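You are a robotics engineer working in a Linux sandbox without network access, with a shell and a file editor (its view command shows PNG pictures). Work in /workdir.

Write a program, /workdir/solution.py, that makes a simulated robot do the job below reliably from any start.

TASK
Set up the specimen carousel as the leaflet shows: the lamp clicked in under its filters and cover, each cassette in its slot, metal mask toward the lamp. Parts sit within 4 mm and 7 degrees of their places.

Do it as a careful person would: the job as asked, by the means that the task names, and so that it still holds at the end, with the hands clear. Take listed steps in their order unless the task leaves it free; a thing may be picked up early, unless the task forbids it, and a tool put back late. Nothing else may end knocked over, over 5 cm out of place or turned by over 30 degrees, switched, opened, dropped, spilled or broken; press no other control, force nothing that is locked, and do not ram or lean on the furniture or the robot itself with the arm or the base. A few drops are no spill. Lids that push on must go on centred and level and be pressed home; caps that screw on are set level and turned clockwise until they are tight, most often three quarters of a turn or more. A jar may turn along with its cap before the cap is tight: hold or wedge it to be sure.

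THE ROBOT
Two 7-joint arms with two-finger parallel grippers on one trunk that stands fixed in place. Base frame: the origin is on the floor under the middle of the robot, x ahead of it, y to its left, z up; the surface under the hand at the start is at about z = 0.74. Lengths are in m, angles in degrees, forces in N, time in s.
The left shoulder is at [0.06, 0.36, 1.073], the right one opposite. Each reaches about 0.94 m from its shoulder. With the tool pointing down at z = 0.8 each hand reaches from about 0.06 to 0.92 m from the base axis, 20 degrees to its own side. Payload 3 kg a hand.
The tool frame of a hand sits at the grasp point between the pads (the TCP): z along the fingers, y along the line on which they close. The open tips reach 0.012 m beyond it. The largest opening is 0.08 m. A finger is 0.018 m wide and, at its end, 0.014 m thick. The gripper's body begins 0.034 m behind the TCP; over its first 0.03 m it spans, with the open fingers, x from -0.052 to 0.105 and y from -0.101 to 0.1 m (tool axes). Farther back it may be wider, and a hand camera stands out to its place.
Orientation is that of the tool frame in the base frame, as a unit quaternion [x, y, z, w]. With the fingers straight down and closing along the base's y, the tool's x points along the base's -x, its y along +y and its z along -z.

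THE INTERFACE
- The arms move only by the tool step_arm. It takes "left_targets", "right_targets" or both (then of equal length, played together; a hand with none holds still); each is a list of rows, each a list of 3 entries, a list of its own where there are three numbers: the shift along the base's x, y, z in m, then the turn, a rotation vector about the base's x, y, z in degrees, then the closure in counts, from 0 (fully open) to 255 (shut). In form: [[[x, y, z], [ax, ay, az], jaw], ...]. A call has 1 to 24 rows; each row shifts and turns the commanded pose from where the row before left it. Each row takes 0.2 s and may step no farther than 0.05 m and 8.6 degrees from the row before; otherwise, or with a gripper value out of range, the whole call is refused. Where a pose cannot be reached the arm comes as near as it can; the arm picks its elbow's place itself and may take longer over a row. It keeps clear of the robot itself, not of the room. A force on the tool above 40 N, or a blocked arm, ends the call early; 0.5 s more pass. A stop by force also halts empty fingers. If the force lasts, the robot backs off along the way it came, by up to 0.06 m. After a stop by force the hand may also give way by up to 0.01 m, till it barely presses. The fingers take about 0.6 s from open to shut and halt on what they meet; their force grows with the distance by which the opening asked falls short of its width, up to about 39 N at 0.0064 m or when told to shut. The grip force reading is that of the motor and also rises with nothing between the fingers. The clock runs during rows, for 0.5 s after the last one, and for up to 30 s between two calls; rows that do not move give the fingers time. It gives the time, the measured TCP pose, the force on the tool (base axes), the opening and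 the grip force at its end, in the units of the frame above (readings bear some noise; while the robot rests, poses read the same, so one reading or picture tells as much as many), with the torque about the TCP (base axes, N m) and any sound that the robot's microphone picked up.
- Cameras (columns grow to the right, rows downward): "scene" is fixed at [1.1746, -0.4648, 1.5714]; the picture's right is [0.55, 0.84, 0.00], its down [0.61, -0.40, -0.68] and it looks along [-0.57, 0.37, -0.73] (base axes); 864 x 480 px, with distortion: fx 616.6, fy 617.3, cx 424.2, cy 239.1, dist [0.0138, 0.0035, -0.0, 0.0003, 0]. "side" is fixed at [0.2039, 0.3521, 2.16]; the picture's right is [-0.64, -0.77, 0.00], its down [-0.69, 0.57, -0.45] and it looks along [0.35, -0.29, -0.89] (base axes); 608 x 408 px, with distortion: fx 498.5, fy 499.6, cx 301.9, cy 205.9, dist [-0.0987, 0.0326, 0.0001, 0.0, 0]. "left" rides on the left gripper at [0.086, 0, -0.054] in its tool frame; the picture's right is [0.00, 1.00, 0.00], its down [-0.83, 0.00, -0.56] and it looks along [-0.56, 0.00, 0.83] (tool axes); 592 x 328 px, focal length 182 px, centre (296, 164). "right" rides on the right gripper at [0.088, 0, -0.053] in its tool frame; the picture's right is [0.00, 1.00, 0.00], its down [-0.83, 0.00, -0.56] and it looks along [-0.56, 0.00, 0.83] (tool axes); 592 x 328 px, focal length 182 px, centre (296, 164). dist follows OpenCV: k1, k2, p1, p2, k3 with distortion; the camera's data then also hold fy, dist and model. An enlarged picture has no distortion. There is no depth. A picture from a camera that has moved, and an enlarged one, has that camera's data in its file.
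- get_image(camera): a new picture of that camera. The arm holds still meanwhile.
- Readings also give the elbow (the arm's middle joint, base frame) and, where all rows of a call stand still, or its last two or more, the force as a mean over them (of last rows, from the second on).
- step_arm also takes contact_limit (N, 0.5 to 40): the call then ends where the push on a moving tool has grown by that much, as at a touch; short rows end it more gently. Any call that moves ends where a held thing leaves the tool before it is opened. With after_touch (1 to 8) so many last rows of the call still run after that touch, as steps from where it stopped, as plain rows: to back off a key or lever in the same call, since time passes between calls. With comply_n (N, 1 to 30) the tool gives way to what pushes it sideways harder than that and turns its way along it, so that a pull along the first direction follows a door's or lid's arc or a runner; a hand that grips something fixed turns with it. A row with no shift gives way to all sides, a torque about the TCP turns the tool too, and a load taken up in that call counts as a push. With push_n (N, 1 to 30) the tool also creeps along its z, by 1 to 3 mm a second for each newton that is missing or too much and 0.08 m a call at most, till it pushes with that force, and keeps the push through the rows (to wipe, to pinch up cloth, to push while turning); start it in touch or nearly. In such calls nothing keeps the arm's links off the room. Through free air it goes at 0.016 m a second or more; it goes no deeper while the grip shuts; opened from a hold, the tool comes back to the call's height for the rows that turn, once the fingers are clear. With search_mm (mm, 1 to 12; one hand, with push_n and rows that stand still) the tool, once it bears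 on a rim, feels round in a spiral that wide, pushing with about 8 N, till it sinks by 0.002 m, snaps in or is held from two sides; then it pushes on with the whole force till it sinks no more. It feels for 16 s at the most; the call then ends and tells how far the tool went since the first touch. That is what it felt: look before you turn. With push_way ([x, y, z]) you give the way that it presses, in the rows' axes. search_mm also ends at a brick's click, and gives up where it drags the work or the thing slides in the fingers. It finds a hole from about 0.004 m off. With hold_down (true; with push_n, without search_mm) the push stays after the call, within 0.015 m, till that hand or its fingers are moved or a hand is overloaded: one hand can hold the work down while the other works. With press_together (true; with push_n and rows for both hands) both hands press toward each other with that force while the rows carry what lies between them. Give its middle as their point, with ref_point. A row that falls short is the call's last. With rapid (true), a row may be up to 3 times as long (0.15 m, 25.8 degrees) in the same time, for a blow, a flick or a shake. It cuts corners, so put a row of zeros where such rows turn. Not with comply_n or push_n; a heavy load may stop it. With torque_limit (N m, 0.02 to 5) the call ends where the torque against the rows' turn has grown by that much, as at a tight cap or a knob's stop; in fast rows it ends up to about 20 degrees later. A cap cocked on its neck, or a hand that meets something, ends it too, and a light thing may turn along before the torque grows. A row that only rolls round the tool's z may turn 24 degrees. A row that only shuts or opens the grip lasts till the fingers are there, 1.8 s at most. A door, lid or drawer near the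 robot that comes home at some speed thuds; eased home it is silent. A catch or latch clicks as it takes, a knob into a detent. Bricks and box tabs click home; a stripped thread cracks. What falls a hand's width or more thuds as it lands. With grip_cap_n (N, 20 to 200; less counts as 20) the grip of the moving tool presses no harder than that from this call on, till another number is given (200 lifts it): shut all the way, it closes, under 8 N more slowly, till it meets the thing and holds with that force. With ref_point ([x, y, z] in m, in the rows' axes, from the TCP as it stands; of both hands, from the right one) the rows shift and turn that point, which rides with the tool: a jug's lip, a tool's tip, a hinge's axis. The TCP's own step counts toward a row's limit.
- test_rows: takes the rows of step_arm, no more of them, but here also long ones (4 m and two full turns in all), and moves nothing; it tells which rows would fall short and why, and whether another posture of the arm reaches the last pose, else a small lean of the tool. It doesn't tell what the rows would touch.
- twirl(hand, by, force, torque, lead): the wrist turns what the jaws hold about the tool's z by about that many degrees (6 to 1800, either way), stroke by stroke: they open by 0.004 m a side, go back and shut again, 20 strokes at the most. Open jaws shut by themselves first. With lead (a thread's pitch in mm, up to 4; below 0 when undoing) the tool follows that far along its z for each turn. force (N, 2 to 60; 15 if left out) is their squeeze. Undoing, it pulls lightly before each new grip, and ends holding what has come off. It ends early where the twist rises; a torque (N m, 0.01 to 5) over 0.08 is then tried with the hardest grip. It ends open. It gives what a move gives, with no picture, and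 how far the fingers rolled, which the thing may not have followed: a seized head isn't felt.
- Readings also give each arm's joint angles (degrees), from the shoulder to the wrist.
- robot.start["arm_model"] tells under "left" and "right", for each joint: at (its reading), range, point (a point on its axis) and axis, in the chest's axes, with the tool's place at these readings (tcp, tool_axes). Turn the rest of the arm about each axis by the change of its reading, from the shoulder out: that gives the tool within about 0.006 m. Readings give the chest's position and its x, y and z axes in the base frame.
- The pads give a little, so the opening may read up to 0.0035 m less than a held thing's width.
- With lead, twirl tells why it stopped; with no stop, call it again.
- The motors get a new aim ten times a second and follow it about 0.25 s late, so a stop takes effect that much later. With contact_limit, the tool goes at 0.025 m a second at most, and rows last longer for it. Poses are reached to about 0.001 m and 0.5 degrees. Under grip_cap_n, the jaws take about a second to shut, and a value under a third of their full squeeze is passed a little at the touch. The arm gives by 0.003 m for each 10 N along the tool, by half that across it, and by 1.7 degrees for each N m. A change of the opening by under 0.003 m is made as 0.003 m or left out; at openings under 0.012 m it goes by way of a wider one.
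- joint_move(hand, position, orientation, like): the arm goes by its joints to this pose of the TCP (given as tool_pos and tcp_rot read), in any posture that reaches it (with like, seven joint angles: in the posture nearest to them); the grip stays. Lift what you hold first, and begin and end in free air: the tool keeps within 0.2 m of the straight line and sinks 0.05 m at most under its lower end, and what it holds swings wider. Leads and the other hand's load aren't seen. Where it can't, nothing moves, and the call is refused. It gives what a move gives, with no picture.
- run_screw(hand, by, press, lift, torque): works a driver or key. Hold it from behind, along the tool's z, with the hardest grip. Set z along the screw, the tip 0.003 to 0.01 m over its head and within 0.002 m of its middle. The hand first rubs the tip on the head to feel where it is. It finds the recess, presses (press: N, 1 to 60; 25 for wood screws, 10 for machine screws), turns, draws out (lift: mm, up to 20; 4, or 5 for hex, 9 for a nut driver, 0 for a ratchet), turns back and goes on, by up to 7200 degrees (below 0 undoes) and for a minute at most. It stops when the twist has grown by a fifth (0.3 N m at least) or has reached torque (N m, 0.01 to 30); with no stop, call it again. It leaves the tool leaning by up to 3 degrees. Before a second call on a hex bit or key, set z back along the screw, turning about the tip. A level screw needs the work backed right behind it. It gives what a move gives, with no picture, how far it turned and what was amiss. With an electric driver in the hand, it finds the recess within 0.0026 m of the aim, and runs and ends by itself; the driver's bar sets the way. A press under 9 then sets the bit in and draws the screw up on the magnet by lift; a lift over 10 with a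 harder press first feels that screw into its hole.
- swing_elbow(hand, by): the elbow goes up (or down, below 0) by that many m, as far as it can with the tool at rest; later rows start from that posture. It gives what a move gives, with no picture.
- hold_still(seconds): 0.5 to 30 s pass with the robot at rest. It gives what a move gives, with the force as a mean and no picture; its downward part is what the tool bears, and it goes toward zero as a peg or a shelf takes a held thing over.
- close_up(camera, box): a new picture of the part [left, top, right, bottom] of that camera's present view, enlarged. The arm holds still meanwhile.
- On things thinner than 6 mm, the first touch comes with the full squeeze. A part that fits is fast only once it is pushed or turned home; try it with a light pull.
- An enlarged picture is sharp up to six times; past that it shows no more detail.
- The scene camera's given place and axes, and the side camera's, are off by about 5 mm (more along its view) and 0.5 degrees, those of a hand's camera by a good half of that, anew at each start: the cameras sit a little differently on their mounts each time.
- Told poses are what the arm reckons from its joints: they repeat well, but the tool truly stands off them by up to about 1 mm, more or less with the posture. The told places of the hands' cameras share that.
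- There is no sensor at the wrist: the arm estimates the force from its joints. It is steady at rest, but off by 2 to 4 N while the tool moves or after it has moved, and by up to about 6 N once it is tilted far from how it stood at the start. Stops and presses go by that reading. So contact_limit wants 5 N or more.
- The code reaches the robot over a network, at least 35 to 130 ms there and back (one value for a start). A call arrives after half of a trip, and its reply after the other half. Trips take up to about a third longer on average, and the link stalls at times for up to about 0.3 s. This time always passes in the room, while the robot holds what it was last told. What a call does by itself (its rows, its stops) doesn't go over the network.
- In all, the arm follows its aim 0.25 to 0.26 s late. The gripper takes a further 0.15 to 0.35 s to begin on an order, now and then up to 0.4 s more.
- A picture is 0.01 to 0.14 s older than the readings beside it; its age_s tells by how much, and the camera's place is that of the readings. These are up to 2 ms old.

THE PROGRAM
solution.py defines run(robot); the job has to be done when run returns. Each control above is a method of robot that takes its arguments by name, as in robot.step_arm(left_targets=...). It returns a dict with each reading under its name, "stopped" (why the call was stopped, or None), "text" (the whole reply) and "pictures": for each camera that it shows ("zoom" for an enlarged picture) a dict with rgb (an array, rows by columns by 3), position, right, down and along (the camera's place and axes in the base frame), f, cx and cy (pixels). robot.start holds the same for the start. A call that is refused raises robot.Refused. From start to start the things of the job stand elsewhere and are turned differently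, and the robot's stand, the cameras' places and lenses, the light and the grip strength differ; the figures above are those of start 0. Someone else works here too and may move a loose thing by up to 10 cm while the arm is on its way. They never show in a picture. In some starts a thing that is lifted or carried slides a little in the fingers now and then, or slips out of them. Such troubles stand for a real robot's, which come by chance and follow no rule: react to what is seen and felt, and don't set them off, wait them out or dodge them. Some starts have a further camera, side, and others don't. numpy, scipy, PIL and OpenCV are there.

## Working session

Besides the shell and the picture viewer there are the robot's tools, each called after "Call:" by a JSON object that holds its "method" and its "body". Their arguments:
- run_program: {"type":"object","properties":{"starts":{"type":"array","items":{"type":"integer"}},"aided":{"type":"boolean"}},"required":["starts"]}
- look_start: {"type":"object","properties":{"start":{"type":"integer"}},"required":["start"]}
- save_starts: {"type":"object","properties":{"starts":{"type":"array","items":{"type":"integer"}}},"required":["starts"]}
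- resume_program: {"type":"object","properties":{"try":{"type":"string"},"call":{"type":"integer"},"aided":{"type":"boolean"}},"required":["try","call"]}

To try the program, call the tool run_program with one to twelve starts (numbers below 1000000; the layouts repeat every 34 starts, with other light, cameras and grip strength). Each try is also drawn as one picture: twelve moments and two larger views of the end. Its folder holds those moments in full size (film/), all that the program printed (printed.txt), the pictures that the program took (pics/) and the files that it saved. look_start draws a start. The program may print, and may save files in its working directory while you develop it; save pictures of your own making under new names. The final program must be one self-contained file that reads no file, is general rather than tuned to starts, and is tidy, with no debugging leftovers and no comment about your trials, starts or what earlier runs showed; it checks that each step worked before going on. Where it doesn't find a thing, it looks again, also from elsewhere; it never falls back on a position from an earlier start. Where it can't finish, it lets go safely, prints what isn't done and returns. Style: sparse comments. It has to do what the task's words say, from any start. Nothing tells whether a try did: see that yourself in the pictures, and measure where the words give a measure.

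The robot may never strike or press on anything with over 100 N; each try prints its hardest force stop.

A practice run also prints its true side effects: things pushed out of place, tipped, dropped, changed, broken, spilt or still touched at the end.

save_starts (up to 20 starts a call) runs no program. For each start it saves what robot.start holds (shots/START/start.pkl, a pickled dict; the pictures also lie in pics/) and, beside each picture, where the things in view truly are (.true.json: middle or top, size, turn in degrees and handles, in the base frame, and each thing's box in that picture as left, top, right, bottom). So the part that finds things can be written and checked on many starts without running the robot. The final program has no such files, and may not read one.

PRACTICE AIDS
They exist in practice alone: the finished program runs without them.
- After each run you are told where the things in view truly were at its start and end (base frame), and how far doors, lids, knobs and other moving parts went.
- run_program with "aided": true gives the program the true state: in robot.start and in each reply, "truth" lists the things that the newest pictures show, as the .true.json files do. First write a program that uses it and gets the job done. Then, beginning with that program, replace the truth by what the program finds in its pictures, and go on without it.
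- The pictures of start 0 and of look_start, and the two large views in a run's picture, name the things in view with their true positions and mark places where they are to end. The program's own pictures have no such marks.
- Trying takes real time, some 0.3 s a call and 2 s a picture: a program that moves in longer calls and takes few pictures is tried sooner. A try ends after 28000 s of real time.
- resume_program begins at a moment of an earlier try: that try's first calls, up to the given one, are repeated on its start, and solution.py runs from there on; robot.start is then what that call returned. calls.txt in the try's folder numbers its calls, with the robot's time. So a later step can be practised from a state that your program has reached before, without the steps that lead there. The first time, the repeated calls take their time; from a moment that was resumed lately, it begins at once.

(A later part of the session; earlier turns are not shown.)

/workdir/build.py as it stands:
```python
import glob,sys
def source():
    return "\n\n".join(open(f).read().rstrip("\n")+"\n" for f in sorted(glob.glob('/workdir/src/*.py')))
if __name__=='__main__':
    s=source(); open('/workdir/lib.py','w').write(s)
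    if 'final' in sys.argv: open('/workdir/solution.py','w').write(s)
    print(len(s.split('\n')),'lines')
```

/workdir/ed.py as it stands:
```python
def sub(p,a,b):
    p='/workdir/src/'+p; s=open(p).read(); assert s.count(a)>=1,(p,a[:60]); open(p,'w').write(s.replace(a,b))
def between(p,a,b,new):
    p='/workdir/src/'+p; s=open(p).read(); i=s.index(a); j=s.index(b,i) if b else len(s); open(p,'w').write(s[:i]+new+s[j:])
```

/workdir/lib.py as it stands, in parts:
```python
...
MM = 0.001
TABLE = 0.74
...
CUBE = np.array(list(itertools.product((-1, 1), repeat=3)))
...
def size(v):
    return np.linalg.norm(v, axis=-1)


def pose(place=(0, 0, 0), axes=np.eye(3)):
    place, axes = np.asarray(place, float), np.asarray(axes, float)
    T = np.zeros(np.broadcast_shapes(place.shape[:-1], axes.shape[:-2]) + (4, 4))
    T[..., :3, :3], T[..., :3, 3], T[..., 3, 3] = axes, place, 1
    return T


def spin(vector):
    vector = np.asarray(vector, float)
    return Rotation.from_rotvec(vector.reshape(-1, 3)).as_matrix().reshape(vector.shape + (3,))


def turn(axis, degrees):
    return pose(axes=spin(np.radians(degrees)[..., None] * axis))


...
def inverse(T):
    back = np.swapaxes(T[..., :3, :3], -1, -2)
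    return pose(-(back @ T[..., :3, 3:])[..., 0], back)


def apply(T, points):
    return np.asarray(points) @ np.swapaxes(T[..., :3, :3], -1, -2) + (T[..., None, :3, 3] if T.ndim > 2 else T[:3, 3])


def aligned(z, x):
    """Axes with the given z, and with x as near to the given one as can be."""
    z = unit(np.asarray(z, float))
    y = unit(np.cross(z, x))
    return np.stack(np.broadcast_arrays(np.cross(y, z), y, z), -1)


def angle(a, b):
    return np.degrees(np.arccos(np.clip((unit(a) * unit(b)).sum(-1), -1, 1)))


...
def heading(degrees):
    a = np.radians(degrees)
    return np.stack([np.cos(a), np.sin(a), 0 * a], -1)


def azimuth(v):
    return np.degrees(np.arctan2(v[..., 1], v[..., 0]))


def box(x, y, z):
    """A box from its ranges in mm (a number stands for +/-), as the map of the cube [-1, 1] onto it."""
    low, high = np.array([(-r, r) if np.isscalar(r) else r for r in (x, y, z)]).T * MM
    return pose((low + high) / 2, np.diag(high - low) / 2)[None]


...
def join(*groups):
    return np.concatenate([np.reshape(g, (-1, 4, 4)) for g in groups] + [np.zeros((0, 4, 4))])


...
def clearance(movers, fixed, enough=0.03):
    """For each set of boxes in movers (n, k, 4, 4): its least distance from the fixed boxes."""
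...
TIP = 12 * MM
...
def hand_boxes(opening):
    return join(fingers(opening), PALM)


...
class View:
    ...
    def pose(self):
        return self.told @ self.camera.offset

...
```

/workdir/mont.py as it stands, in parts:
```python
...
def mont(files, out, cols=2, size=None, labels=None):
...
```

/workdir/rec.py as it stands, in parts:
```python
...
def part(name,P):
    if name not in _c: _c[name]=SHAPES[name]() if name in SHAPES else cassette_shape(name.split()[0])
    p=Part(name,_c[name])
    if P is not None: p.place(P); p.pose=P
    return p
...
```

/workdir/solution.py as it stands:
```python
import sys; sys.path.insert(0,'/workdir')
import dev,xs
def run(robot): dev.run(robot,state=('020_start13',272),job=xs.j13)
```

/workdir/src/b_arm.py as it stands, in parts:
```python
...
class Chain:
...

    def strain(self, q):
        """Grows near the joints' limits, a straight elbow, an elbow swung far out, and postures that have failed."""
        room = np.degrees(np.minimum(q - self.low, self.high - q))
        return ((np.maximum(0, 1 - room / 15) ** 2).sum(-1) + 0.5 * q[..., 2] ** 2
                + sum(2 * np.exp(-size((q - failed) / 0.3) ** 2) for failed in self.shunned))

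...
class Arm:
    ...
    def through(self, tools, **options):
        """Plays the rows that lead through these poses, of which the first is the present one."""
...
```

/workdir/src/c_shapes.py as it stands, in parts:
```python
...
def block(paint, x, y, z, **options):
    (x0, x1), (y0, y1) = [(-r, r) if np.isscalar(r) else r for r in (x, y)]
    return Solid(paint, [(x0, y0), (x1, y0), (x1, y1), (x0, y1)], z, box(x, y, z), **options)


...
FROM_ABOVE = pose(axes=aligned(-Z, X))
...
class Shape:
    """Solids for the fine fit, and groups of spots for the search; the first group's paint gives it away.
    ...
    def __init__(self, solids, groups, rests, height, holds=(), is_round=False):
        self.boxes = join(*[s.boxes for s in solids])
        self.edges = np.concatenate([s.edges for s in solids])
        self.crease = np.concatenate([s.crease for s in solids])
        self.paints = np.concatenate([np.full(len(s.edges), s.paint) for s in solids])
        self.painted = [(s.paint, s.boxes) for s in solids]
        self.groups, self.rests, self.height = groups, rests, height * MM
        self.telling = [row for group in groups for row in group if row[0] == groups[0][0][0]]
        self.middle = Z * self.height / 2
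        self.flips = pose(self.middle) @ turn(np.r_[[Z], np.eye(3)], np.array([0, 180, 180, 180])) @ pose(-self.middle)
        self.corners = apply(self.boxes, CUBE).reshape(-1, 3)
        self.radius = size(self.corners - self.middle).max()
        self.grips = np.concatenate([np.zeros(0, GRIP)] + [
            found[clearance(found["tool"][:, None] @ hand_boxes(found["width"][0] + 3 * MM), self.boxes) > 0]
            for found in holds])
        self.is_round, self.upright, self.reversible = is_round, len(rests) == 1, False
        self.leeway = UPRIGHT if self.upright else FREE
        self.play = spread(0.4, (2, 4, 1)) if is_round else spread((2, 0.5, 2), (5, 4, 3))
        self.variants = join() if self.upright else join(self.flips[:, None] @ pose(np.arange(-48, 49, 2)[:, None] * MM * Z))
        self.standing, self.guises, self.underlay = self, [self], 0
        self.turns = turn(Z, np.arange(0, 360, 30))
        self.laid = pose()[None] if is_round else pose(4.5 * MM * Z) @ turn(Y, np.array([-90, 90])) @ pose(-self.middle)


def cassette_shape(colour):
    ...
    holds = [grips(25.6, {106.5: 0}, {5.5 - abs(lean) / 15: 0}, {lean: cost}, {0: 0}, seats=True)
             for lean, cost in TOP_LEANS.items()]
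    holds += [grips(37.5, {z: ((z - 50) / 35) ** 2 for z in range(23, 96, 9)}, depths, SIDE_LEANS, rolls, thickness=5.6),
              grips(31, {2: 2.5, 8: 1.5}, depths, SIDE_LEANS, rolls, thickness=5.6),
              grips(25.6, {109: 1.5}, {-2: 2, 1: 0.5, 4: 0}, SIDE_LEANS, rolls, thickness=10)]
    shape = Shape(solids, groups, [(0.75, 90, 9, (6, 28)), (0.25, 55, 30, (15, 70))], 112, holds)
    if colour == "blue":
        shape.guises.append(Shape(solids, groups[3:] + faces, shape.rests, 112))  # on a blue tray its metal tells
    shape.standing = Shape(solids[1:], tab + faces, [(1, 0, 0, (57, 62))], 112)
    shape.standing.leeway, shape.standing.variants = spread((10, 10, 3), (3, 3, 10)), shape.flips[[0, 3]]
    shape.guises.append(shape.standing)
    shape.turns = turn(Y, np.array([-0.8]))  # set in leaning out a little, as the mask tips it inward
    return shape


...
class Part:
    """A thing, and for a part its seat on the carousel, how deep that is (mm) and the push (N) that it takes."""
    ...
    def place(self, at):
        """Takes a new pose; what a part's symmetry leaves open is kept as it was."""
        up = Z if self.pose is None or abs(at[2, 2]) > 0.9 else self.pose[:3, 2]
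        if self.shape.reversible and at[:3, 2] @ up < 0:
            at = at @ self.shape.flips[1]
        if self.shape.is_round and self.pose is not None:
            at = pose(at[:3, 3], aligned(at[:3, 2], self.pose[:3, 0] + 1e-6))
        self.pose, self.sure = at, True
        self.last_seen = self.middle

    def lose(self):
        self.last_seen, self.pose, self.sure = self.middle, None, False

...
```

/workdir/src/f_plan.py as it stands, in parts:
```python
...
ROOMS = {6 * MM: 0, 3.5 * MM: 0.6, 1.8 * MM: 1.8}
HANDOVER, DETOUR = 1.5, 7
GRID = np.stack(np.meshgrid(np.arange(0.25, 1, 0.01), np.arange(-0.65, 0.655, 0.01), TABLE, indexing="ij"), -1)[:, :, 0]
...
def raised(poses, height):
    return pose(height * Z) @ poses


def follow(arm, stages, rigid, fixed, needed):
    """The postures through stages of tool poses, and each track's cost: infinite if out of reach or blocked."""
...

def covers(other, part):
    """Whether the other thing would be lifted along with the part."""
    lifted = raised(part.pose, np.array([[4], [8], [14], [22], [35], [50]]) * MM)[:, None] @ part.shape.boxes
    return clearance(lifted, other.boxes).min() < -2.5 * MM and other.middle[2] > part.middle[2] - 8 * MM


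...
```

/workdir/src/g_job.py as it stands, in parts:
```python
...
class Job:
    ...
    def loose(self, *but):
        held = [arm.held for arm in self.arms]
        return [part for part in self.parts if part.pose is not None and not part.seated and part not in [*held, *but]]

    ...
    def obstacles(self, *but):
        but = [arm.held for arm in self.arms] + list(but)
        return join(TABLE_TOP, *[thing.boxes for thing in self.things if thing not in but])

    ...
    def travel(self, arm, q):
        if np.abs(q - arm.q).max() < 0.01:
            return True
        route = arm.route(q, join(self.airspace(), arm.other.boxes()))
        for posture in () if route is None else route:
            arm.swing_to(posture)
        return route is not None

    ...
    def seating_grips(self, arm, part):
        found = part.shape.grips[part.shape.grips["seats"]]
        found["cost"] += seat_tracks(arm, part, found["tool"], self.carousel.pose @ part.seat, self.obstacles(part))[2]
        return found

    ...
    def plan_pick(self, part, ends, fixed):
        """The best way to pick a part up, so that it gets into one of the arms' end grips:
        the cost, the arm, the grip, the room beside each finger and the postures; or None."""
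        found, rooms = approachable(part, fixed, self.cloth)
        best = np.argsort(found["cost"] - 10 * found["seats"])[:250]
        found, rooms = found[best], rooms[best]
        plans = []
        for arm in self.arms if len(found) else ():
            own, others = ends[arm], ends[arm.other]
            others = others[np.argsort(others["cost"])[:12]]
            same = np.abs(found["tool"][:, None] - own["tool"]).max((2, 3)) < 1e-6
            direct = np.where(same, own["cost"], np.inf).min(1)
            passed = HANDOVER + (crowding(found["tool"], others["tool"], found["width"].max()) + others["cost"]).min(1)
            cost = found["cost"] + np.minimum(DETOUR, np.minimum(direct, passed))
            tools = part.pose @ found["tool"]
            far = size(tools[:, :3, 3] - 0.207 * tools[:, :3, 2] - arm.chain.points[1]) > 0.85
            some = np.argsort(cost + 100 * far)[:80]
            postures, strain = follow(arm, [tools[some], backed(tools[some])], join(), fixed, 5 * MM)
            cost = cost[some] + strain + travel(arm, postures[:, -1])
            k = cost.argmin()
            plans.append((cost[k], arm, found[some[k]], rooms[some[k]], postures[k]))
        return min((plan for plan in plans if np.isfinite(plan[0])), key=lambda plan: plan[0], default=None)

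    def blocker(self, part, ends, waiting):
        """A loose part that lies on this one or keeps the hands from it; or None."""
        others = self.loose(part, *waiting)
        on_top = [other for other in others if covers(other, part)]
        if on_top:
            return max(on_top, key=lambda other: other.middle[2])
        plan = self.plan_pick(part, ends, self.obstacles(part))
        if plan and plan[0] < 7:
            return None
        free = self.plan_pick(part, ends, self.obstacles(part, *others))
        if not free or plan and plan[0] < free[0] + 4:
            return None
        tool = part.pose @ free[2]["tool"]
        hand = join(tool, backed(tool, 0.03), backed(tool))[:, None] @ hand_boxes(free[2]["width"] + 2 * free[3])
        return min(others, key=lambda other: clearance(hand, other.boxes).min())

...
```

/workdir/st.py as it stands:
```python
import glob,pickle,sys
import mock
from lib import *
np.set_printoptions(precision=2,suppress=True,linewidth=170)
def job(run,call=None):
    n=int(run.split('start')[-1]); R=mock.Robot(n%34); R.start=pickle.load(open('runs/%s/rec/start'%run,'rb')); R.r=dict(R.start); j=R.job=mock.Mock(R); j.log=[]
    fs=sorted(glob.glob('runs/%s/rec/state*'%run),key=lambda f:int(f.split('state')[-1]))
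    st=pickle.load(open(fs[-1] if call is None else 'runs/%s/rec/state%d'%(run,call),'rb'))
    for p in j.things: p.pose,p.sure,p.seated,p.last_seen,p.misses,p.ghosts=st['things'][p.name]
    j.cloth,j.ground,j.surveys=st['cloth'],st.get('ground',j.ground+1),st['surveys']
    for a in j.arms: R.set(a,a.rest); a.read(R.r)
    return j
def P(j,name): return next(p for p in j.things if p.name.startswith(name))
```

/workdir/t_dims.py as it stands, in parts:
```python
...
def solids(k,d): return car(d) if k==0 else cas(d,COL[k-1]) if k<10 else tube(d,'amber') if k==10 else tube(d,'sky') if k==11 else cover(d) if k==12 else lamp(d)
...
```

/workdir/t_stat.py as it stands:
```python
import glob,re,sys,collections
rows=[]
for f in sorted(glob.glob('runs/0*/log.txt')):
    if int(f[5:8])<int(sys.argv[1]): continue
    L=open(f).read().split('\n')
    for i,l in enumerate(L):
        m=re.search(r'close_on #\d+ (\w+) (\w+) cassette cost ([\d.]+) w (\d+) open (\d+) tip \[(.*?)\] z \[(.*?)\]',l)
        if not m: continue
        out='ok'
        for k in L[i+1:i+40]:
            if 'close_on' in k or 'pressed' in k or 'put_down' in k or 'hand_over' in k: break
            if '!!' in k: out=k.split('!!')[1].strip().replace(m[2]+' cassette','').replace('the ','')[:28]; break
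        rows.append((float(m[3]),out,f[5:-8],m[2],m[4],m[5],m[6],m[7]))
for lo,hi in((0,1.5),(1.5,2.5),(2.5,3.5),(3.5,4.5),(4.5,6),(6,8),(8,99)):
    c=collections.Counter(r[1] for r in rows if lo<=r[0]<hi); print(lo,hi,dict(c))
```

```bash
cd /workdir
python3 - <<'E'
from ed import *
sub('c_shapes.py','''    shape.standing = Shape(solids[1:], tab + faces, [(1, 0, 0, (57, 62))], 112)
''','''    top = block(colour, 5.45, 12.8, (96.5, 112), spacing=1.5)
    shape.standing = Shape(solids[1:-1] + [top], tab + faces, [(1, 0, 0, (57, 62))], 112)
''')
sub('c_shapes.py','''    shape.turns = turn(Y, np.array([-0.8]))''','''    shape.push_points = [((x, side * y, z), -side * Y) for side in (-1, 1) for x, y, z in (
        (2.8, 15.5, 4), (2.8, 18.75, 30), (2.8, 18.75, 58), (2.8, 18.75, 86), (5.45, 12.8, 111))]
    shape.push_points += [((2.8, 0, 0.5), Z), ((5.45, 0, 112), -Z)]
    shape.turns = turn(Y, np.array([-0.8]))''')
sub('c_shapes.py','self.standing, self.guises, self.underlay = self, [self], 0','self.standing, self.guises, self.underlay, self.push_points = self, [self], 0, []')
sub('f_plan.py','''def covers(other, part):''','''def nudges(part, fixed):
    """Pushes on a flat part: the point, the way, the length, and about where the part comes to lie."""
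    shape, up, step, gyration = part.shape, np.sign(part.pose[2, 0]), 5 * MM, 0.036 ** 2

    def room(at):
        return clearance((raised(at, 1.5 * MM) @ shape.boxes)[None], fixed)[0]

    for point, way in shape.push_points:
        point, way, at = np.multiply(point, (up, 1, 1)) * MM, heading(azimuth(part.pose[:3, :3] @ way)), part.pose
        for count in range(1, 13):
            middle = apply(at, shape.middle)
            lever = (apply(at, point) - middle) * (1, 1, 0)
            shift = step * (gyration * way + lever * (lever @ way)) / (gyration + lever @ lever)
            at = pose(middle + shift, spin(np.cross(lever, shift) / gyration)) @ pose(-middle) @ at
            if room(at) < min(room(part.pose), 0) - MM:
                break
            if count % 3 == 0:
                flat = pose(np.r_[(middle + shift)[:2], TABLE], aligned(at[:3, 2] * (1, 1, 0), up * Z))
                lays = [raised(flat @ pose(-shape.middle), height * MM) for height in (4.5, 9.5)]
                yield apply(part.pose, point), way, count * step, next((lay for lay in lays if room(lay) > 0), at)


def pushing_track(arm, part, point, way, length, fixed):
    """How shut fingers best make a push: the cost, the tool's poses at its start and end, and the posture above."""
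    leans = join(pose(), turn(heading(np.arange(0, 360, 45)).repeat(3, 0), np.tile([10, 20, 30], 8)))
    axes = join(leans[:, None] @ turn(Z, azimuth(way) + np.arange(0, 360, 90)) @ FROM_ABOVE)
    tips = apply(axes, apply(box(9, 14.2, (12, 12)), CUBE))
    weights = np.exp(tips @ (way - 0.5 * Z) / MM)[..., None]
    nose = pose(point - 4 * MM * way - (tips * weights).sum(1) / weights.sum(1)) @ axes
    overlaps = np.repeat([7, 4.5, 2.5], len(axes))
    starts = raised(np.tile(nose, (3, 1, 1)), -overlaps[:, None] * MM)
    shifts = [share * (length + 4 * MM) * way + up * Z for share in (0, 0.25, 0.5, 0.75, 1) for up in (0, 0.04)]
    room = np.minimum.reduce([clearance((pose(shift) @ starts)[:, None] @ hand_boxes(0), fixed, 3 * MM)
                              for shift in shifts] + [clearance(starts[:, None] @ hand_boxes(0), part.boxes) + MM])
    cost = 4 / overlaps + (3 - room / MM) / 3 + (angle(starts[:, :3, 2], -Z) / 30) ** 2 + np.where(room > 0, 0, np.inf)
    some = np.argsort(cost)[:150]
    starts, ends = starts[some], pose(shifts[-2]) @ starts[some]
    postures, strain = follow(arm, [ends, starts, raised(starts, 0.06)], join(), fixed, 5 * MM)
    cost = cost[some] + strain + travel(arm, postures[:, -1])
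    return cost.min(), starts[cost.argmin()], ends[cost.argmin()], postures[cost.argmin(), -1]


def covers(other, part):''')
sub('g_job.py','''    def blocker(self, part, ends, waiting):''','''    def plan_nudge(self, part, ends, fixed):
        """The best push that leaves a part easier to pick up: the cost, the arm and its track; or None."""
        plans = []
        for point, way, length, lay in () if part.stands else nudges(part, join(fixed, self.cloth)):
            pick = self.plan_pick(Part(part.name, part.shape).place(lay), ends, fixed)
            if pick and pick[0] < min([plan[0] for plan in plans], default=np.inf):
                for arm in self.arms:
                    cost, *track = pushing_track(arm, part, point, way, length, fixed)
                    plans.append((pick[0] + NUDGE + cost / 2 + 10 * length, arm, *track))
        return min((plan for plan in plans if np.isfinite(plan[0])), key=lambda plan: plan[0], default=None)

    def blocker(self, part, ends, waiting):''')
sub('f_plan.py','HANDOVER, DETOUR = 1.5, 7','HANDOVER, NUDGE, DETOUR = 1.5, 1, 7')
sub('c_shapes.py','''        self.last_seen = self.middle

''','''        self.last_seen = self.middle
        return self

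''')
E
python3 build.py; cat > t_nudge.py <<'E'
from st import *
import time,lib
def show(run,call,name,verbose=False):
    j=job(run,call); p=P(j,name); ends={a:j.seating_grips(a,p) for a in j.arms}; F=j.obstacles(p)
    pl=j.plan_pick(p,ends,F); print(run,name,p.middle,'roll %.0f'%np.degrees(np.arcsin(p.pose[2,1])),'pitch %.0f'%np.degrees(np.arcsin(p.pose[2,2])),'pick',pl and (round(pl[0],1),round(pl[2]['cost'],1)))
    for tag,G in (('all',F),('bare',j.obstacles(*j.loose()))):
        t=time.process_time(); n=j.plan_nudge(p,ends,G)
        print('   ',tag,'%.0fs'%(time.process_time()-t),n and ('%.1f'%n[0],n[1].name,apply(inverse(p.pose),apply(n[2],TIP*Z))*1e3,p.pose[:3,:3].T@(n[3]-n[2])[:3,3]*1e3,'lean %.0f'%angle(n[2][:3,2],-Z)))
    if verbose:
        for point,way,length,lay in nudges(p,join(G,j.cloth)):
            k=j.plan_pick(Part(p.name,p.shape).place(lay),ends,G)
            print('      ',apply(inverse(p.pose),point)*1e3,'%.0f'%(length*1e3),k and round(k[0],1),[round(pushing_track(a,p,point,way,length,G)[0],1) for a in j.arms])
if __name__=='__main__':
    for a in sys.argv[1:]:
        r,c,n=a.split(':'); show(r,int(c) if c else None,n.strip('+'),'+' in n)
E
export OMP_NUM_THREADS=1; nproc; python3 t_nudge.py 020_start13:272:green 020_start17:309:black 020_start18:782:blue & python3 t_nudge.py 015_start3::purple 015_start10::blue; wait
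```

```text
2066 lines
1
015_start3 purple [ 0.88 -0.21  0.75] roll 21 pitch 2 pick None
    all 13s None
    bare 10s None
015_start10 blue [ 0.88 -0.34  0.75] roll 16 pitch -4 pick None
    all 12s ('7.4', 'right', array([  2.47,  23.5 , 125.58]), array([-13.23, -47.17,  -0.93]), 'lean 30')
    bare 15s ('7.4', 'right', array([  2.47,  23.5 , 125.58]), array([-13.23, -47.17,  -0.93]), 'lean 30')
020_start13 green [ 0.68 -0.34  0.75] roll -36 pitch -1 pick (np.float64(17.4), np.float64(14.1))
    all 2s ('11.1', 'right', array([-11.01, -24.98,  21.05]), array([19.79, 27.64, -0.52]), 'lean 10')
    bare 2s ('11.1', 'right', array([-11.01, -24.98,  21.05]), array([19.79, 27.64, -0.52]), 'lean 10')
020_start17 black [ 0.58 -0.1   0.76] roll -25 pitch 0 pick (np.float64(8.9), np.float64(6.9))
    all 1s None
    bare 3s ('10.7', 'right', array([ -0.97,   3.  , 130.17]), array([  0.08,  -0.04, -19.  ]), 'lean 0')
020_start18 blue [0.78 0.01 0.75] roll -17 pitch -2 pick None
    all 22s ('16.0', 'right', array([  4.18, -30.32,  16.17]), array([-10.04,  32.48,  -0.4 ]), 'lean 30')
    bare 25s ('16.0', 'right', array([  4.18, -30.32,  16.17]), array([-10.04,  32.48,  -0.4 ]), 'lean 30')
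```

```bash
cd /workdir; cat > top.py <<'E'
from st import *
def top(j,centre,extra=(),span=0.17,px=420):
    im=np.full((px,px,3),255,np.uint8); s=px/2/span
    def uv(p): return np.int32(np.c_[px/2-(p[:,1]-centre[1])*s,px/2-(p[:,0]-centre[0])*s])
    col=dict(red=(0,0,255),green=(0,160,0),black=(0,0,0),orange=(0,140,255),purple=(160,0,160),yellow=(0,200,220),teal=(160,160,0),pink=(200,150,255),blue=(255,0,0),rack=(255,170,120))
    for B,c in [(j.cloth,(220,220,170))]+[(t.boxes,col.get(t.name.split()[0],(130,130,130))) for t in j.things]+list(extra):
        for b in B: cv2.polylines(im,[cv2.convexHull(uv(apply(b,CUBE)))],True,c,1)
    return im
if __name__=='__main__':
    from mont import mont
    ims=[]
    for a in sys.argv[1:]:
        r,c,n=a.split(':'); j=job(r,int(c) if c else None); ims.append(top(j,P(j,n).middle))
    mont(ims,'v/a.png',3,(420,420),sys.argv[1:])
E
python3 top.py 020_start13:272:green 020_start17:309:black 020_start18:782:blue 015_start3::purple 015_start10::blue 020_start2::yellow
```

```text
(no output)
```

View /workdir/v/a.png

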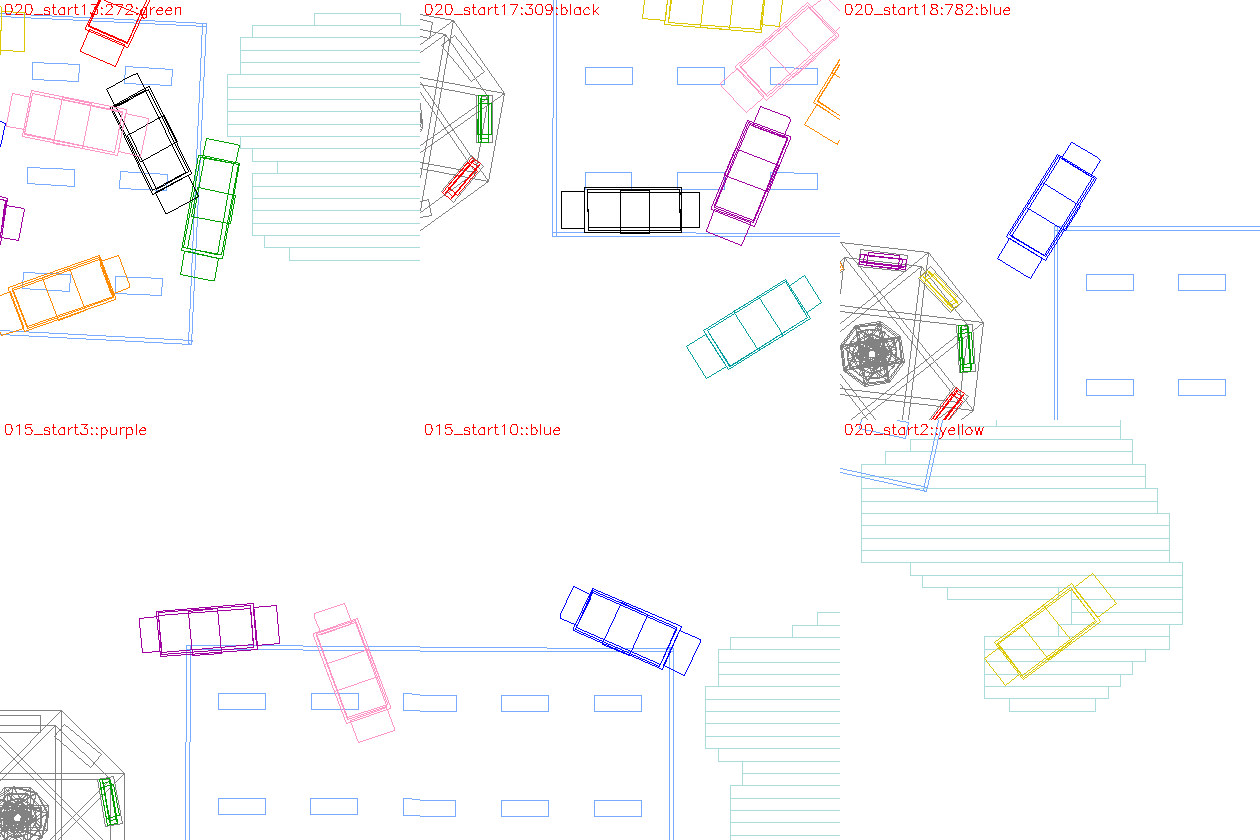

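```bash
cd /workdir; python3 - <<'E'
from ed import *
between('f_plan.py','def nudges(part, fixed):','def covers(other, part):','''def relief(boxes, origin):
    """The heights of the things that stand on the table, on a millimetre grid."""
    heights = np.full((400, 400), TABLE, np.float32)
    for corners in sorted(apply(boxes, CUBE), key=lambda corners: corners[:, 2].max()):
        if corners[:, 2].min() < TABLE + 0.022:
            outline_ = cv2.convexHull(np.int32((corners[:, :2] - origin) / MM + 0.5))
            cv2.fillConvexPoly(heights, outline_, corners[:, 2].max())
    return heights.T


def nudges(part, fixed):
    """Pushes on a lying cassette: the point, the way, the length, and the poses that it should pass through."""
    up, centred, origin = np.sign(part.pose[2, 0]), pose(-part.shape.middle), part.middle[:2] - 0.2
    heights, step, gyration = relief(fixed, origin), 3 * MM, 0.036 ** 2
    underside = np.array([(-3.5 * up, y, z) for z in range(1, 112, 2) for y in np.linspace(-18, 18, 15)
                          if abs(y) < (15.5 if z < 19 else 13 if z > 98 else 19)]) * MM
    slopes = join(turn(Y, np.arange(-12, 13, 4))[:, None] @ turn(X, np.arange(-36, 37, 6))
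                  @ pose(axes=aligned(X, up * Z)) @ centred)

    def sunk(poses):
        points = apply(poses, underside)
        u, v = np.moveaxis(np.int32((points[..., :2] - origin) / MM + 0.5), -1, 0)
        return (heights[u, v] - points[..., 2]).max(-1)

    def at_rest(at):
        trials = pose(apply(at, part.shape.middle)) @ turn(Z, azimuth(at[:3, 2])) @ slopes
        depths = sunk(trials)
        return raised(trials[depths.argmin()], depths.min())

    for point, way in part.shape.push_points:
        point, way = np.multiply(point, (up, 1, 1)) * MM, heading(azimuth(part.pose[:3, :3] @ way))
        lays = [raised(part.pose, sunk(part.pose))]
        while len(lays) <= 25:
            middle = apply(lays[-1], part.shape.middle)
            lever = (apply(lays[-1], point) - middle) * (1, 1, 0)
            shift = step * (gyration * way + lever * (lever @ way)) / (gyration + lever @ lever)
            at = pose(middle + shift, spin(np.cross(lever, shift) / gyration)) @ pose(-middle) @ lays[-1]
            if sunk(at) > 3 * MM:
                break
            lays.append(at_rest(at))
            if len(lays) % 5 == 1:
                touched = np.r_[apply(part.pose, point)[:2], apply(join(*lays), point)[:, 2].min()]
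                yield touched, way, (len(lays) - 1) * step, join(*lays)


def pushing_track(arm, part, point, way, length, fixed):
    """How shut fingers best make a push: the cost, the tool's poses at its start and end, and the posture above."""
    leans = join(pose(), turn(heading(np.arange(0, 360, 45)).repeat(3, 0), np.tile([10, 20, 30], 8)))
    axes = join(leans[:, None] @ turn(Z, azimuth(way) + np.arange(0, 360, 90)) @ FROM_ABOVE)
    overlaps, axes = np.repeat([10, 7, 4.5, 2.5], len(axes))[:, None], np.tile(axes, (4, 1, 1))
    skin = apply(axes, np.array(list(itertools.product(np.linspace(-9, 9, 7), np.linspace(-14, 14, 9), (6, 12)))) * MM)
    lowest = skin[..., 2].min(1, keepdims=True)
    weights = (np.exp(skin @ way / MM) * (skin[..., 2] < lowest + (overlaps - 1) * MM))[..., None]
    nose = np.c_[((skin * weights).sum(1) / weights.sum(1))[:, :2], lowest + overlaps * MM]
    starts = pose(point - 5 * MM * way - nose) @ axes
    stroke = (length + 5 * MM) * way
    room = clearance(starts[:, None] @ hand_boxes(0), part.boxes, 3 * MM) + MM
    for share, up in itertools.product((0, 1, 0.5, 0.25, 0.75), (0, 0.04)):
        moved = (pose(share * stroke + up * Z) @ starts[room > 0])[:, None] @ hand_boxes(0)
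        room[room > 0] = np.minimum(room[room > 0], clearance(moved, fixed, 3 * MM))
    cost = 6 / overlaps[:, 0] - room / (3 * MM) + (angle(starts[:, :3, 2], -Z) / 30) ** 2 + np.where(room > 0, 1, np.inf)
    some = np.argsort(cost + 100 * arm.chain.beyond(starts))[:100]
    starts, ends = starts[some], pose(stroke) @ starts[some]
    postures, strain = follow(arm, [ends, starts, raised(starts, 0.06)], join(), fixed, 5 * MM)
    cost = cost[some] + strain + travel(arm, postures[:, -1])
    return cost.min(), starts[cost.argmin()], ends[cost.argmin()], postures[cost.argmin(), -1]


''')
sub('b_arm.py','''    def strain(self, q):''','''    def beyond(self, tools):
        """Which tool poses are plainly too far from the shoulder."""
        return size(tools[:, :3, 3] - 0.207 * tools[:, :3, 2] - self.points[1]) > 0.85

    def strain(self, q):''')
sub('g_job.py','''            far = size(tools[:, :3, 3] - 0.207 * tools[:, :3, 2] - arm.chain.points[1]) > 0.85
            some = np.argsort(cost + 100 * far)[:80]''','''            some = np.argsort(cost + 100 * arm.chain.beyond(tools))[:80]''')
between('g_job.py','    def plan_nudge(','    def blocker(','''    def plan_nudge(self, part, ends, fixed):
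        """The best push that leaves a part easier to pick up: the cost, the arm and its track; or None."""
        plans = []
        for point, way, length, lays in () if part.stands else nudges(part, fixed):
            pick = self.plan_pick(Part(part.name, part.shape).place(lays[-1]), ends, fixed)
            if pick and pick[0] < min([plan[0] for plan in plans], default=np.inf):
                for arm in self.arms:
                    cost, *track = pushing_track(arm, part, point, way, length, fixed)
                    plans.append((pick[0] + NUDGE + cost / 2 + 10 * length, arm, *track))
        return min((plan for plan in plans if np.isfinite(plan[0])), key=lambda plan: plan[0], default=None)

''')
E
python3 build.py; cat > t_nudge.py <<'E'
from st import *
import time,lib
def show(run,call,name):
    j=job(run,call); p=P(j,name); ends={a:j.seating_grips(a,p) for a in j.arms}; G=j.obstacles(*j.loose())
    pl=j.plan_pick(p,ends,G); print(run,name,'roll %.0f'%np.degrees(np.arcsin(p.pose[2,1])),'pick',pl and '%.1f %.1f'%(pl[0],pl[2]['cost']))
    t=time.process_time(); last=None
    for point,way,length,lays in nudges(p,G):
        k=j.plan_pick(Part(p.name,p.shape).place(lays[-1]),ends,G); c=min(pushing_track(a,p,point,way,length,G)[0] for a in j.arms)
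        key=tuple(np.int32(np.round(apply(inverse(p.pose),np.r_[point[:2],p.middle[2]])[1:]*1e3)).tolist())
        if key!=last: print('\n  ',key,end='')
        last=key; print(' | %.0f r%.0f %s/%.1f'%(length*1e3,np.degrees(np.arcsin(lays[-1][2,1])),k and '%.1f'%k[0] or '-',c),end='')
    print('\n  %.0fs'%(time.process_time()-t))
if __name__=='__main__':
    for a in sys.argv[1:]:
        r,c,n=a.split(':'); show(r,int(c) if c else None,n)
E
export OMP_NUM_THREADS=1; python3 t_nudge.py 020_start13:272:green 020_start17:309:black  015_start3::purple 015_start10::blue
```

```text
2095 lines
020_start13 green roll -36 pick 17.4 14.1

   (-8, 4) | 15 r-18 10.7/inf | 30 r-18 9.9/inf | 45 r-6 9.2/inf | 60 r-6 9.0/inf | 75 r-6 8.6/inf
   (-11, 30) | 15 r6 -/inf | 30 r0 10.1/inf | 45 r0 8.9/inf | 60 r0 8.8/inf | 75 r0 8.8/inf
   (-11, 58) | 15 r6 16.6/inf | 30 r0 10.1/inf | 45 r0 5.8/inf | 60 r0 5.6/inf | 75 r0 5.5/inf
   (-11, 86) | 15 r-12 5.1/inf | 30 r-6 4.6/inf | 45 r-6 3.9/inf | 60 r-6 3.7/inf | 75 r-6 3.9/inf
   (-7, 111) | 15 r-12 5.1/inf | 30 r-6 4.0/inf | 45 r-6 4.1/inf | 60 r-6 3.9/inf | 75 r0 4.7/inf
   (12, 4) | 15 r-12 4.7/inf | 30 r0 4.3/inf | 45 r0 5.0/inf | 60 r0 4.9/inf
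   (14, 30) | 15 r0 3.8/inf
   (14, 58) | 15 r0 4.1/inf
   (13, 86) | 15 r0 4.7/inf
   (10, 111) | 15 r-24 12.7/inf | 30 r0 6.0/inf
   (2, 1) | 15 r-24 13.2/inf | 30 r-18 9.4/inf | 45 r-18 10.4/inf | 60 r-18 10.9/inf | 75 r-18 11.3/inf
   (2, 112) | 15 r-18 5.5/inf | 30 r-18 5.3/inf | 45 r0 3.6/inf | 60 r0 4.0/inf | 75 r0 4.0/inf
  22s
020_start17 black roll -25 pick 8.9 6.9

   (14, 4) | 15 r-24 5.5/inf
   (16, 30) | 15 r-24 5.1/inf | 30 r0 2.0/inf | 45 r0 2.3/inf | 60 r6 2.6/inf | 75 r30 11.3/inf
   (16, 58) | 15 r-36 8.1/inf
   (17, 86) | 15 r-24 5.2/inf | 30 r0 2.3/inf | 45 r0 2.0/inf | 60 r6 2.3/inf | 75 r6 2.2/inf
   (1, 0) | 15 r18 5.3/inf | 30 r18 5.2/inf | 45 r12 5.3/inf | 60 r12 6.5/inf
  9s
015_start3 purple roll 21 pick None

   (-14, 4) | 15 r12 -/inf | 30 r12 9.0/inf
   (-17, 30) | 15 r18 -/inf | 30 r0 5.1/inf
   (-17, 58) | 15 r0 -/inf | 30 r0 -/inf
   (-18, 86) | 15 r18 -/inf | 30 r0 -/inf | 45 r0 5.1/inf
   (-14, 111) | 15 r24 -/inf | 30 r12 -/inf | 45 r0 -/inf | 60 r0 -/inf | 75 r0 6.1/inf
   (13, 4) | 15 r18 -/inf | 30 r18 -/inf | 45 r18 -/inf | 60 r6 -/inf | 75 r6 -/inf
   (16, 30) | 15 r-6 -/inf | 30 r0 -/inf | 45 r0 -/inf | 60 r0 -/inf | 75 r0 -/inf
   (16, 58) | 15 r0 -/inf | 30 r0 -/inf | 45 r0 -/inf | 60 r0 -/inf | 75 r0 -/inf
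   (15, 86) | 15 r-6 -/inf
   (9, 111) | 15 r18 -/inf | 30 r6 8.5/inf | 45 r6 7.3/inf | 60 r6 6.9/inf | 75 r6 6.7/inf
   (0, 0) | 15 r18 -/inf | 30 r18 -/inf | 45 r18 -/inf | 60 r6 -/inf | 75 r6 -/inf
   (-2, 112) | 15 r18 -/inf | 30 r18 -/inf | 45 r18 -/inf | 60 r18 -/inf | 75 r18 -/inf
  39s
015_start10 blue roll 16 pick None

   (-16, 4) | 15 r6 5.7/inf | 30 r6 5.2/inf
   (-19, 30) | 15 r6 4.9/inf
   (-18, 58) | 15 r0 4.8/inf
   (-18, 86) | 15 r18 -/inf | 30 r0 -/inf | 45 r0 4.1/inf
   (-12, 111) | 15 r12 -/inf | 30 r24 -/inf | 45 r0 -/inf | 60 r0 6.1/inf
   (13, 5) | 15 r18 -/inf | 30 r0 -/inf | 45 r0 -/inf | 60 r0 -/inf
   (16, 31) | 15 r6 -/inf | 30 r0 -/inf | 45 r0 -/inf | 60 r0 -/inf | 75 r0 -/inf
   (17, 59) | 15 r6 9.3/inf | 30 r0 -/inf | 45 r0 -/inf | 60 r0 -/inf | 75 r0 -/inf
   (17, 86) | 15 r12 7.2/inf | 30 r6 5.9/inf | 45 r6 4.4/inf | 60 r6 5.3/inf | 75 r0 3.7/inf
   (11, 111) | 15 r6 5.3/inf | 30 r6 4.5/inf | 45 r6 3.5/inf | 60 r0 4.0/inf | 75 r0 3.9/inf
   (-2, 1) | 15 r12 -/inf | 30 r6 7.2/inf | 45 r6 9.5/inf | 60 r0 -/inf | 75 r0 -/inf
   (0, 112) | 15 r12 5.5/inf | 30 r18 9.3/inf | 45 r12 6.3/inf | 60 r0 3.5/inf | 75 r6 5.9/inf
  31s
```

```bash
cd /workdir; grep -n -A16 "^def clearance" src/a_geometry.py; grep -n -A4 "^def apply" src/a_geometry.py; cat > /tmp/d.py <<'E'
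import sys; sys.path.insert(0,'/workdir')
from st import *
import lib
j=job('020_start13',272); p=P(j,'green'); G=j.obstacles(*j.loose())
N=list(nudges(p,G)); point,way,length,lays=N[-1]; print(point,way,length,lays[:,2,3])
f0=lib.follow
def f(*a):
    r=f0(*a); print(np.isfinite(r[1]).sum(), a[1][1][0]); return r
lib.follow=f
print(pushing_track(j.arms[1],p,point,way,length,G)[0])
E
python3 /tmp/d.py
```

```text
126:def clearance(movers, fixed, enough=0.03):
127-    """For each set of boxes in movers (n, k, 4, 4): its least distance from the fixed boxes."""
128-    least = np.full(len(movers), enough, float)
129-    span = np.abs(movers[..., :3, :3]).sum(-1) + enough
130-    low, high = movers[..., :3, 3] - span, movers[..., :3, 3] + span
131-    span = np.abs(fixed[:, :3, :3]).sum(-1)
132-    lows, highs = fixed[:, :3, 3] - span, fixed[:, :3, 3] + span
133-    near = (low.min(0, initial=9)[:, None] < highs) & (high.max(0, initial=-9)[:, None] > lows)
134-    k, m = np.nonzero(near.all(-1))
135-    n, pair = np.nonzero(((low[:, k] < highs[m]) & (high[:, k] > lows[m])).all(-1))
136-    np.minimum.at(least, n, gaps(movers[n, k[pair]], fixed[m[pair]]))
137-    return least
138-
139-
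140-def hidden(eye, points, boxes, slack=0.7 * MM):
141-    """Which points have a box between them and the eye."""
142-    if not len(boxes) or not len(points):
63:def apply(T, points):
64-    return np.asarray(points) @ np.swapaxes(T[..., :3, :3], -1, -2) + (T[..., None, :3, 3] if T.ndim > 2 else T[:3, 3])
65-
66-
67-def aligned(z, x):
[ 0.73 -0.35 -0.35] [-0.98  0.18  0.  ] 0.075 [0.76 0.75 0.76 0.76 0.76 0.76 0.76 0.76 0.76 0.76 0.76 0.76 0.76 0.75 0.75 0.75 0.75 0.75 0.75 0.75 0.75 0.75 0.75 0.75 0.75 0.75]
0 [[-0.98  0.18  0.    0.74]
 [ 0.18  0.98  0.   -0.36]
 [ 0.    0.   -1.   -0.35]
 [ 0.    0.    0.    1.  ]]
inf
```

```bash
cd /workdir; python3 - <<'E'
from ed import *
sub('f_plan.py','apply(join(*lays), point)[:, 2].min()','apply(join(*lays), point[None])[..., 2].min()')
E
python3 build.py; sed -i "s/        k=j.plan_pick.*/        c=min(pushing_track(a,p,point,way,length,G)[0] for a in j.arms)\n        if c==np.inf: continue\n        k=j.plan_pick(Part(p.name,p.shape).place(lays[-1]),ends,G)/" t_nudge.py; export OMP_NUM_THREADS=1; python3 t_nudge.py 020_start13:272:green 020_start17:309:black  015_start3::purple 015_start10::blue 020_start18:782:blue
```

```text
2095 lines
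020_start13 green roll -36 pick 17.4 14.1

   (-8, 4) | 15 r-18 10.7/1.9 | 30 r-18 9.9/2.0
   (-11, 86) | 15 r-12 5.1/2.2 | 30 r-6 4.6/3.6 | 45 r-6 3.9/3.6 | 60 r-6 3.7/3.6 | 75 r-6 3.9/3.6
   (-7, 111) | 45 r-6 4.1/3.1 | 60 r-6 3.9/3.1
   (12, 4) | 15 r-12 4.7/2.1 | 60 r0 4.9/4.1
   (14, 30) | 15 r0 3.8/2.1
   (14, 58) | 15 r0 4.1/2.3
   (13, 86) | 15 r0 4.7/2.5
   (10, 111) | 15 r-24 12.7/1.2 | 30 r0 6.0/2.5
   (2, 1) | 15 r-24 13.2/2.3 | 30 r-18 9.4/2.4 | 45 r-18 10.4/2.4 | 60 r-18 10.9/2.6 | 75 r-18 11.3/3.0
   (2, 112) | 15 r-18 5.5/1.0 | 30 r-18 5.3/1.1 | 45 r0 3.6/1.1 | 60 r0 4.0/1.1 | 75 r0 4.0/1.5
  15s
020_start17 black roll -25 pick 8.9 6.9

   (14, 4) | 15 r-24 5.5/4.1
   (17, 86) | 30 r0 2.3/4.1 | 45 r0 2.0/4.0 | 60 r6 2.3/3.8 | 75 r6 2.2/3.6
   (1, 0) | 15 r18 5.3/2.1 | 30 r18 5.2/2.3 | 45 r12 5.3/2.7 | 60 r12 6.5/2.7
  7s
015_start3 purple roll 21 pick None

   (-14, 4) | 15 r12 -/3.5 | 30 r12 9.0/5.1
   (-17, 30) | 15 r18 -/3.6 | 30 r0 5.1/5.2
   (-17, 58) | 15 r0 -/4.2
   (13, 4) | 15 r18 -/1.9 | 30 r18 -/2.4 | 45 r18 -/2.8
   (0, 0) | 15 r18 -/1.8 | 30 r18 -/1.8 | 45 r18 -/1.8 | 60 r6 -/1.8 | 75 r6 -/2.1
  22s
015_start10 blue roll 16 pick None

   (-16, 4) | 15 r6 5.7/1.5 | 30 r6 5.2/2.2
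   (-19, 30) | 15 r6 4.9/1.8
   (-18, 58) | 15 r0 4.8/2.5
   (-18, 86) | 15 r18 -/3.2 | 30 r0 -/3.2
   (-12, 111) | 15 r12 -/3.7 | 30 r24 -/3.7 | 45 r0 -/3.7
   (13, 5) | 15 r18 -/1.8
   (16, 31) | 15 r6 -/1.9
   (17, 59) | 15 r6 9.3/2.8
   (17, 86) | 15 r12 7.2/3.0
   (11, 111) | 15 r6 5.3/1.9 | 30 r6 4.5/2.7 | 45 r6 3.5/3.0
   (-2, 1) | 15 r12 -/1.4 | 30 r6 7.2/1.9 | 45 r6 9.5/2.4
   (0, 112) | 15 r12 5.5/2.8 | 30 r18 9.3/2.8 | 45 r12 6.3/2.8 | 60 r0 3.5/2.8 | 75 r6 5.9/2.8
  19s
020_start18 blue roll -17 pick None

   (-13, 4) | 15 r-12 -/3.5
   (-17, 86) | 15 r12 12.4/2.5 | 30 r0 -/2.7 | 45 r0 -/3.6
   (-11, 111) | 15 r-18 -/1.5 | 30 r-18 -/1.8 | 45 r-18 -/2.1
   (18, 86) | 15 r-12 -/4.0 | 30 r0 4.3/4.0 | 45 r0 3.1/4.0 | 60 r0 3.6/4.0
   (13, 111) | 15 r-24 -/4.7 | 30 r-24 -/4.7 | 45 r-12 12.5/4.6 | 60 r-24 -/4.5
   (1, 112) | 15 r-18 -/2.6 | 30 r-18 -/2.8 | 45 r-18 -/3.0
  24s
```

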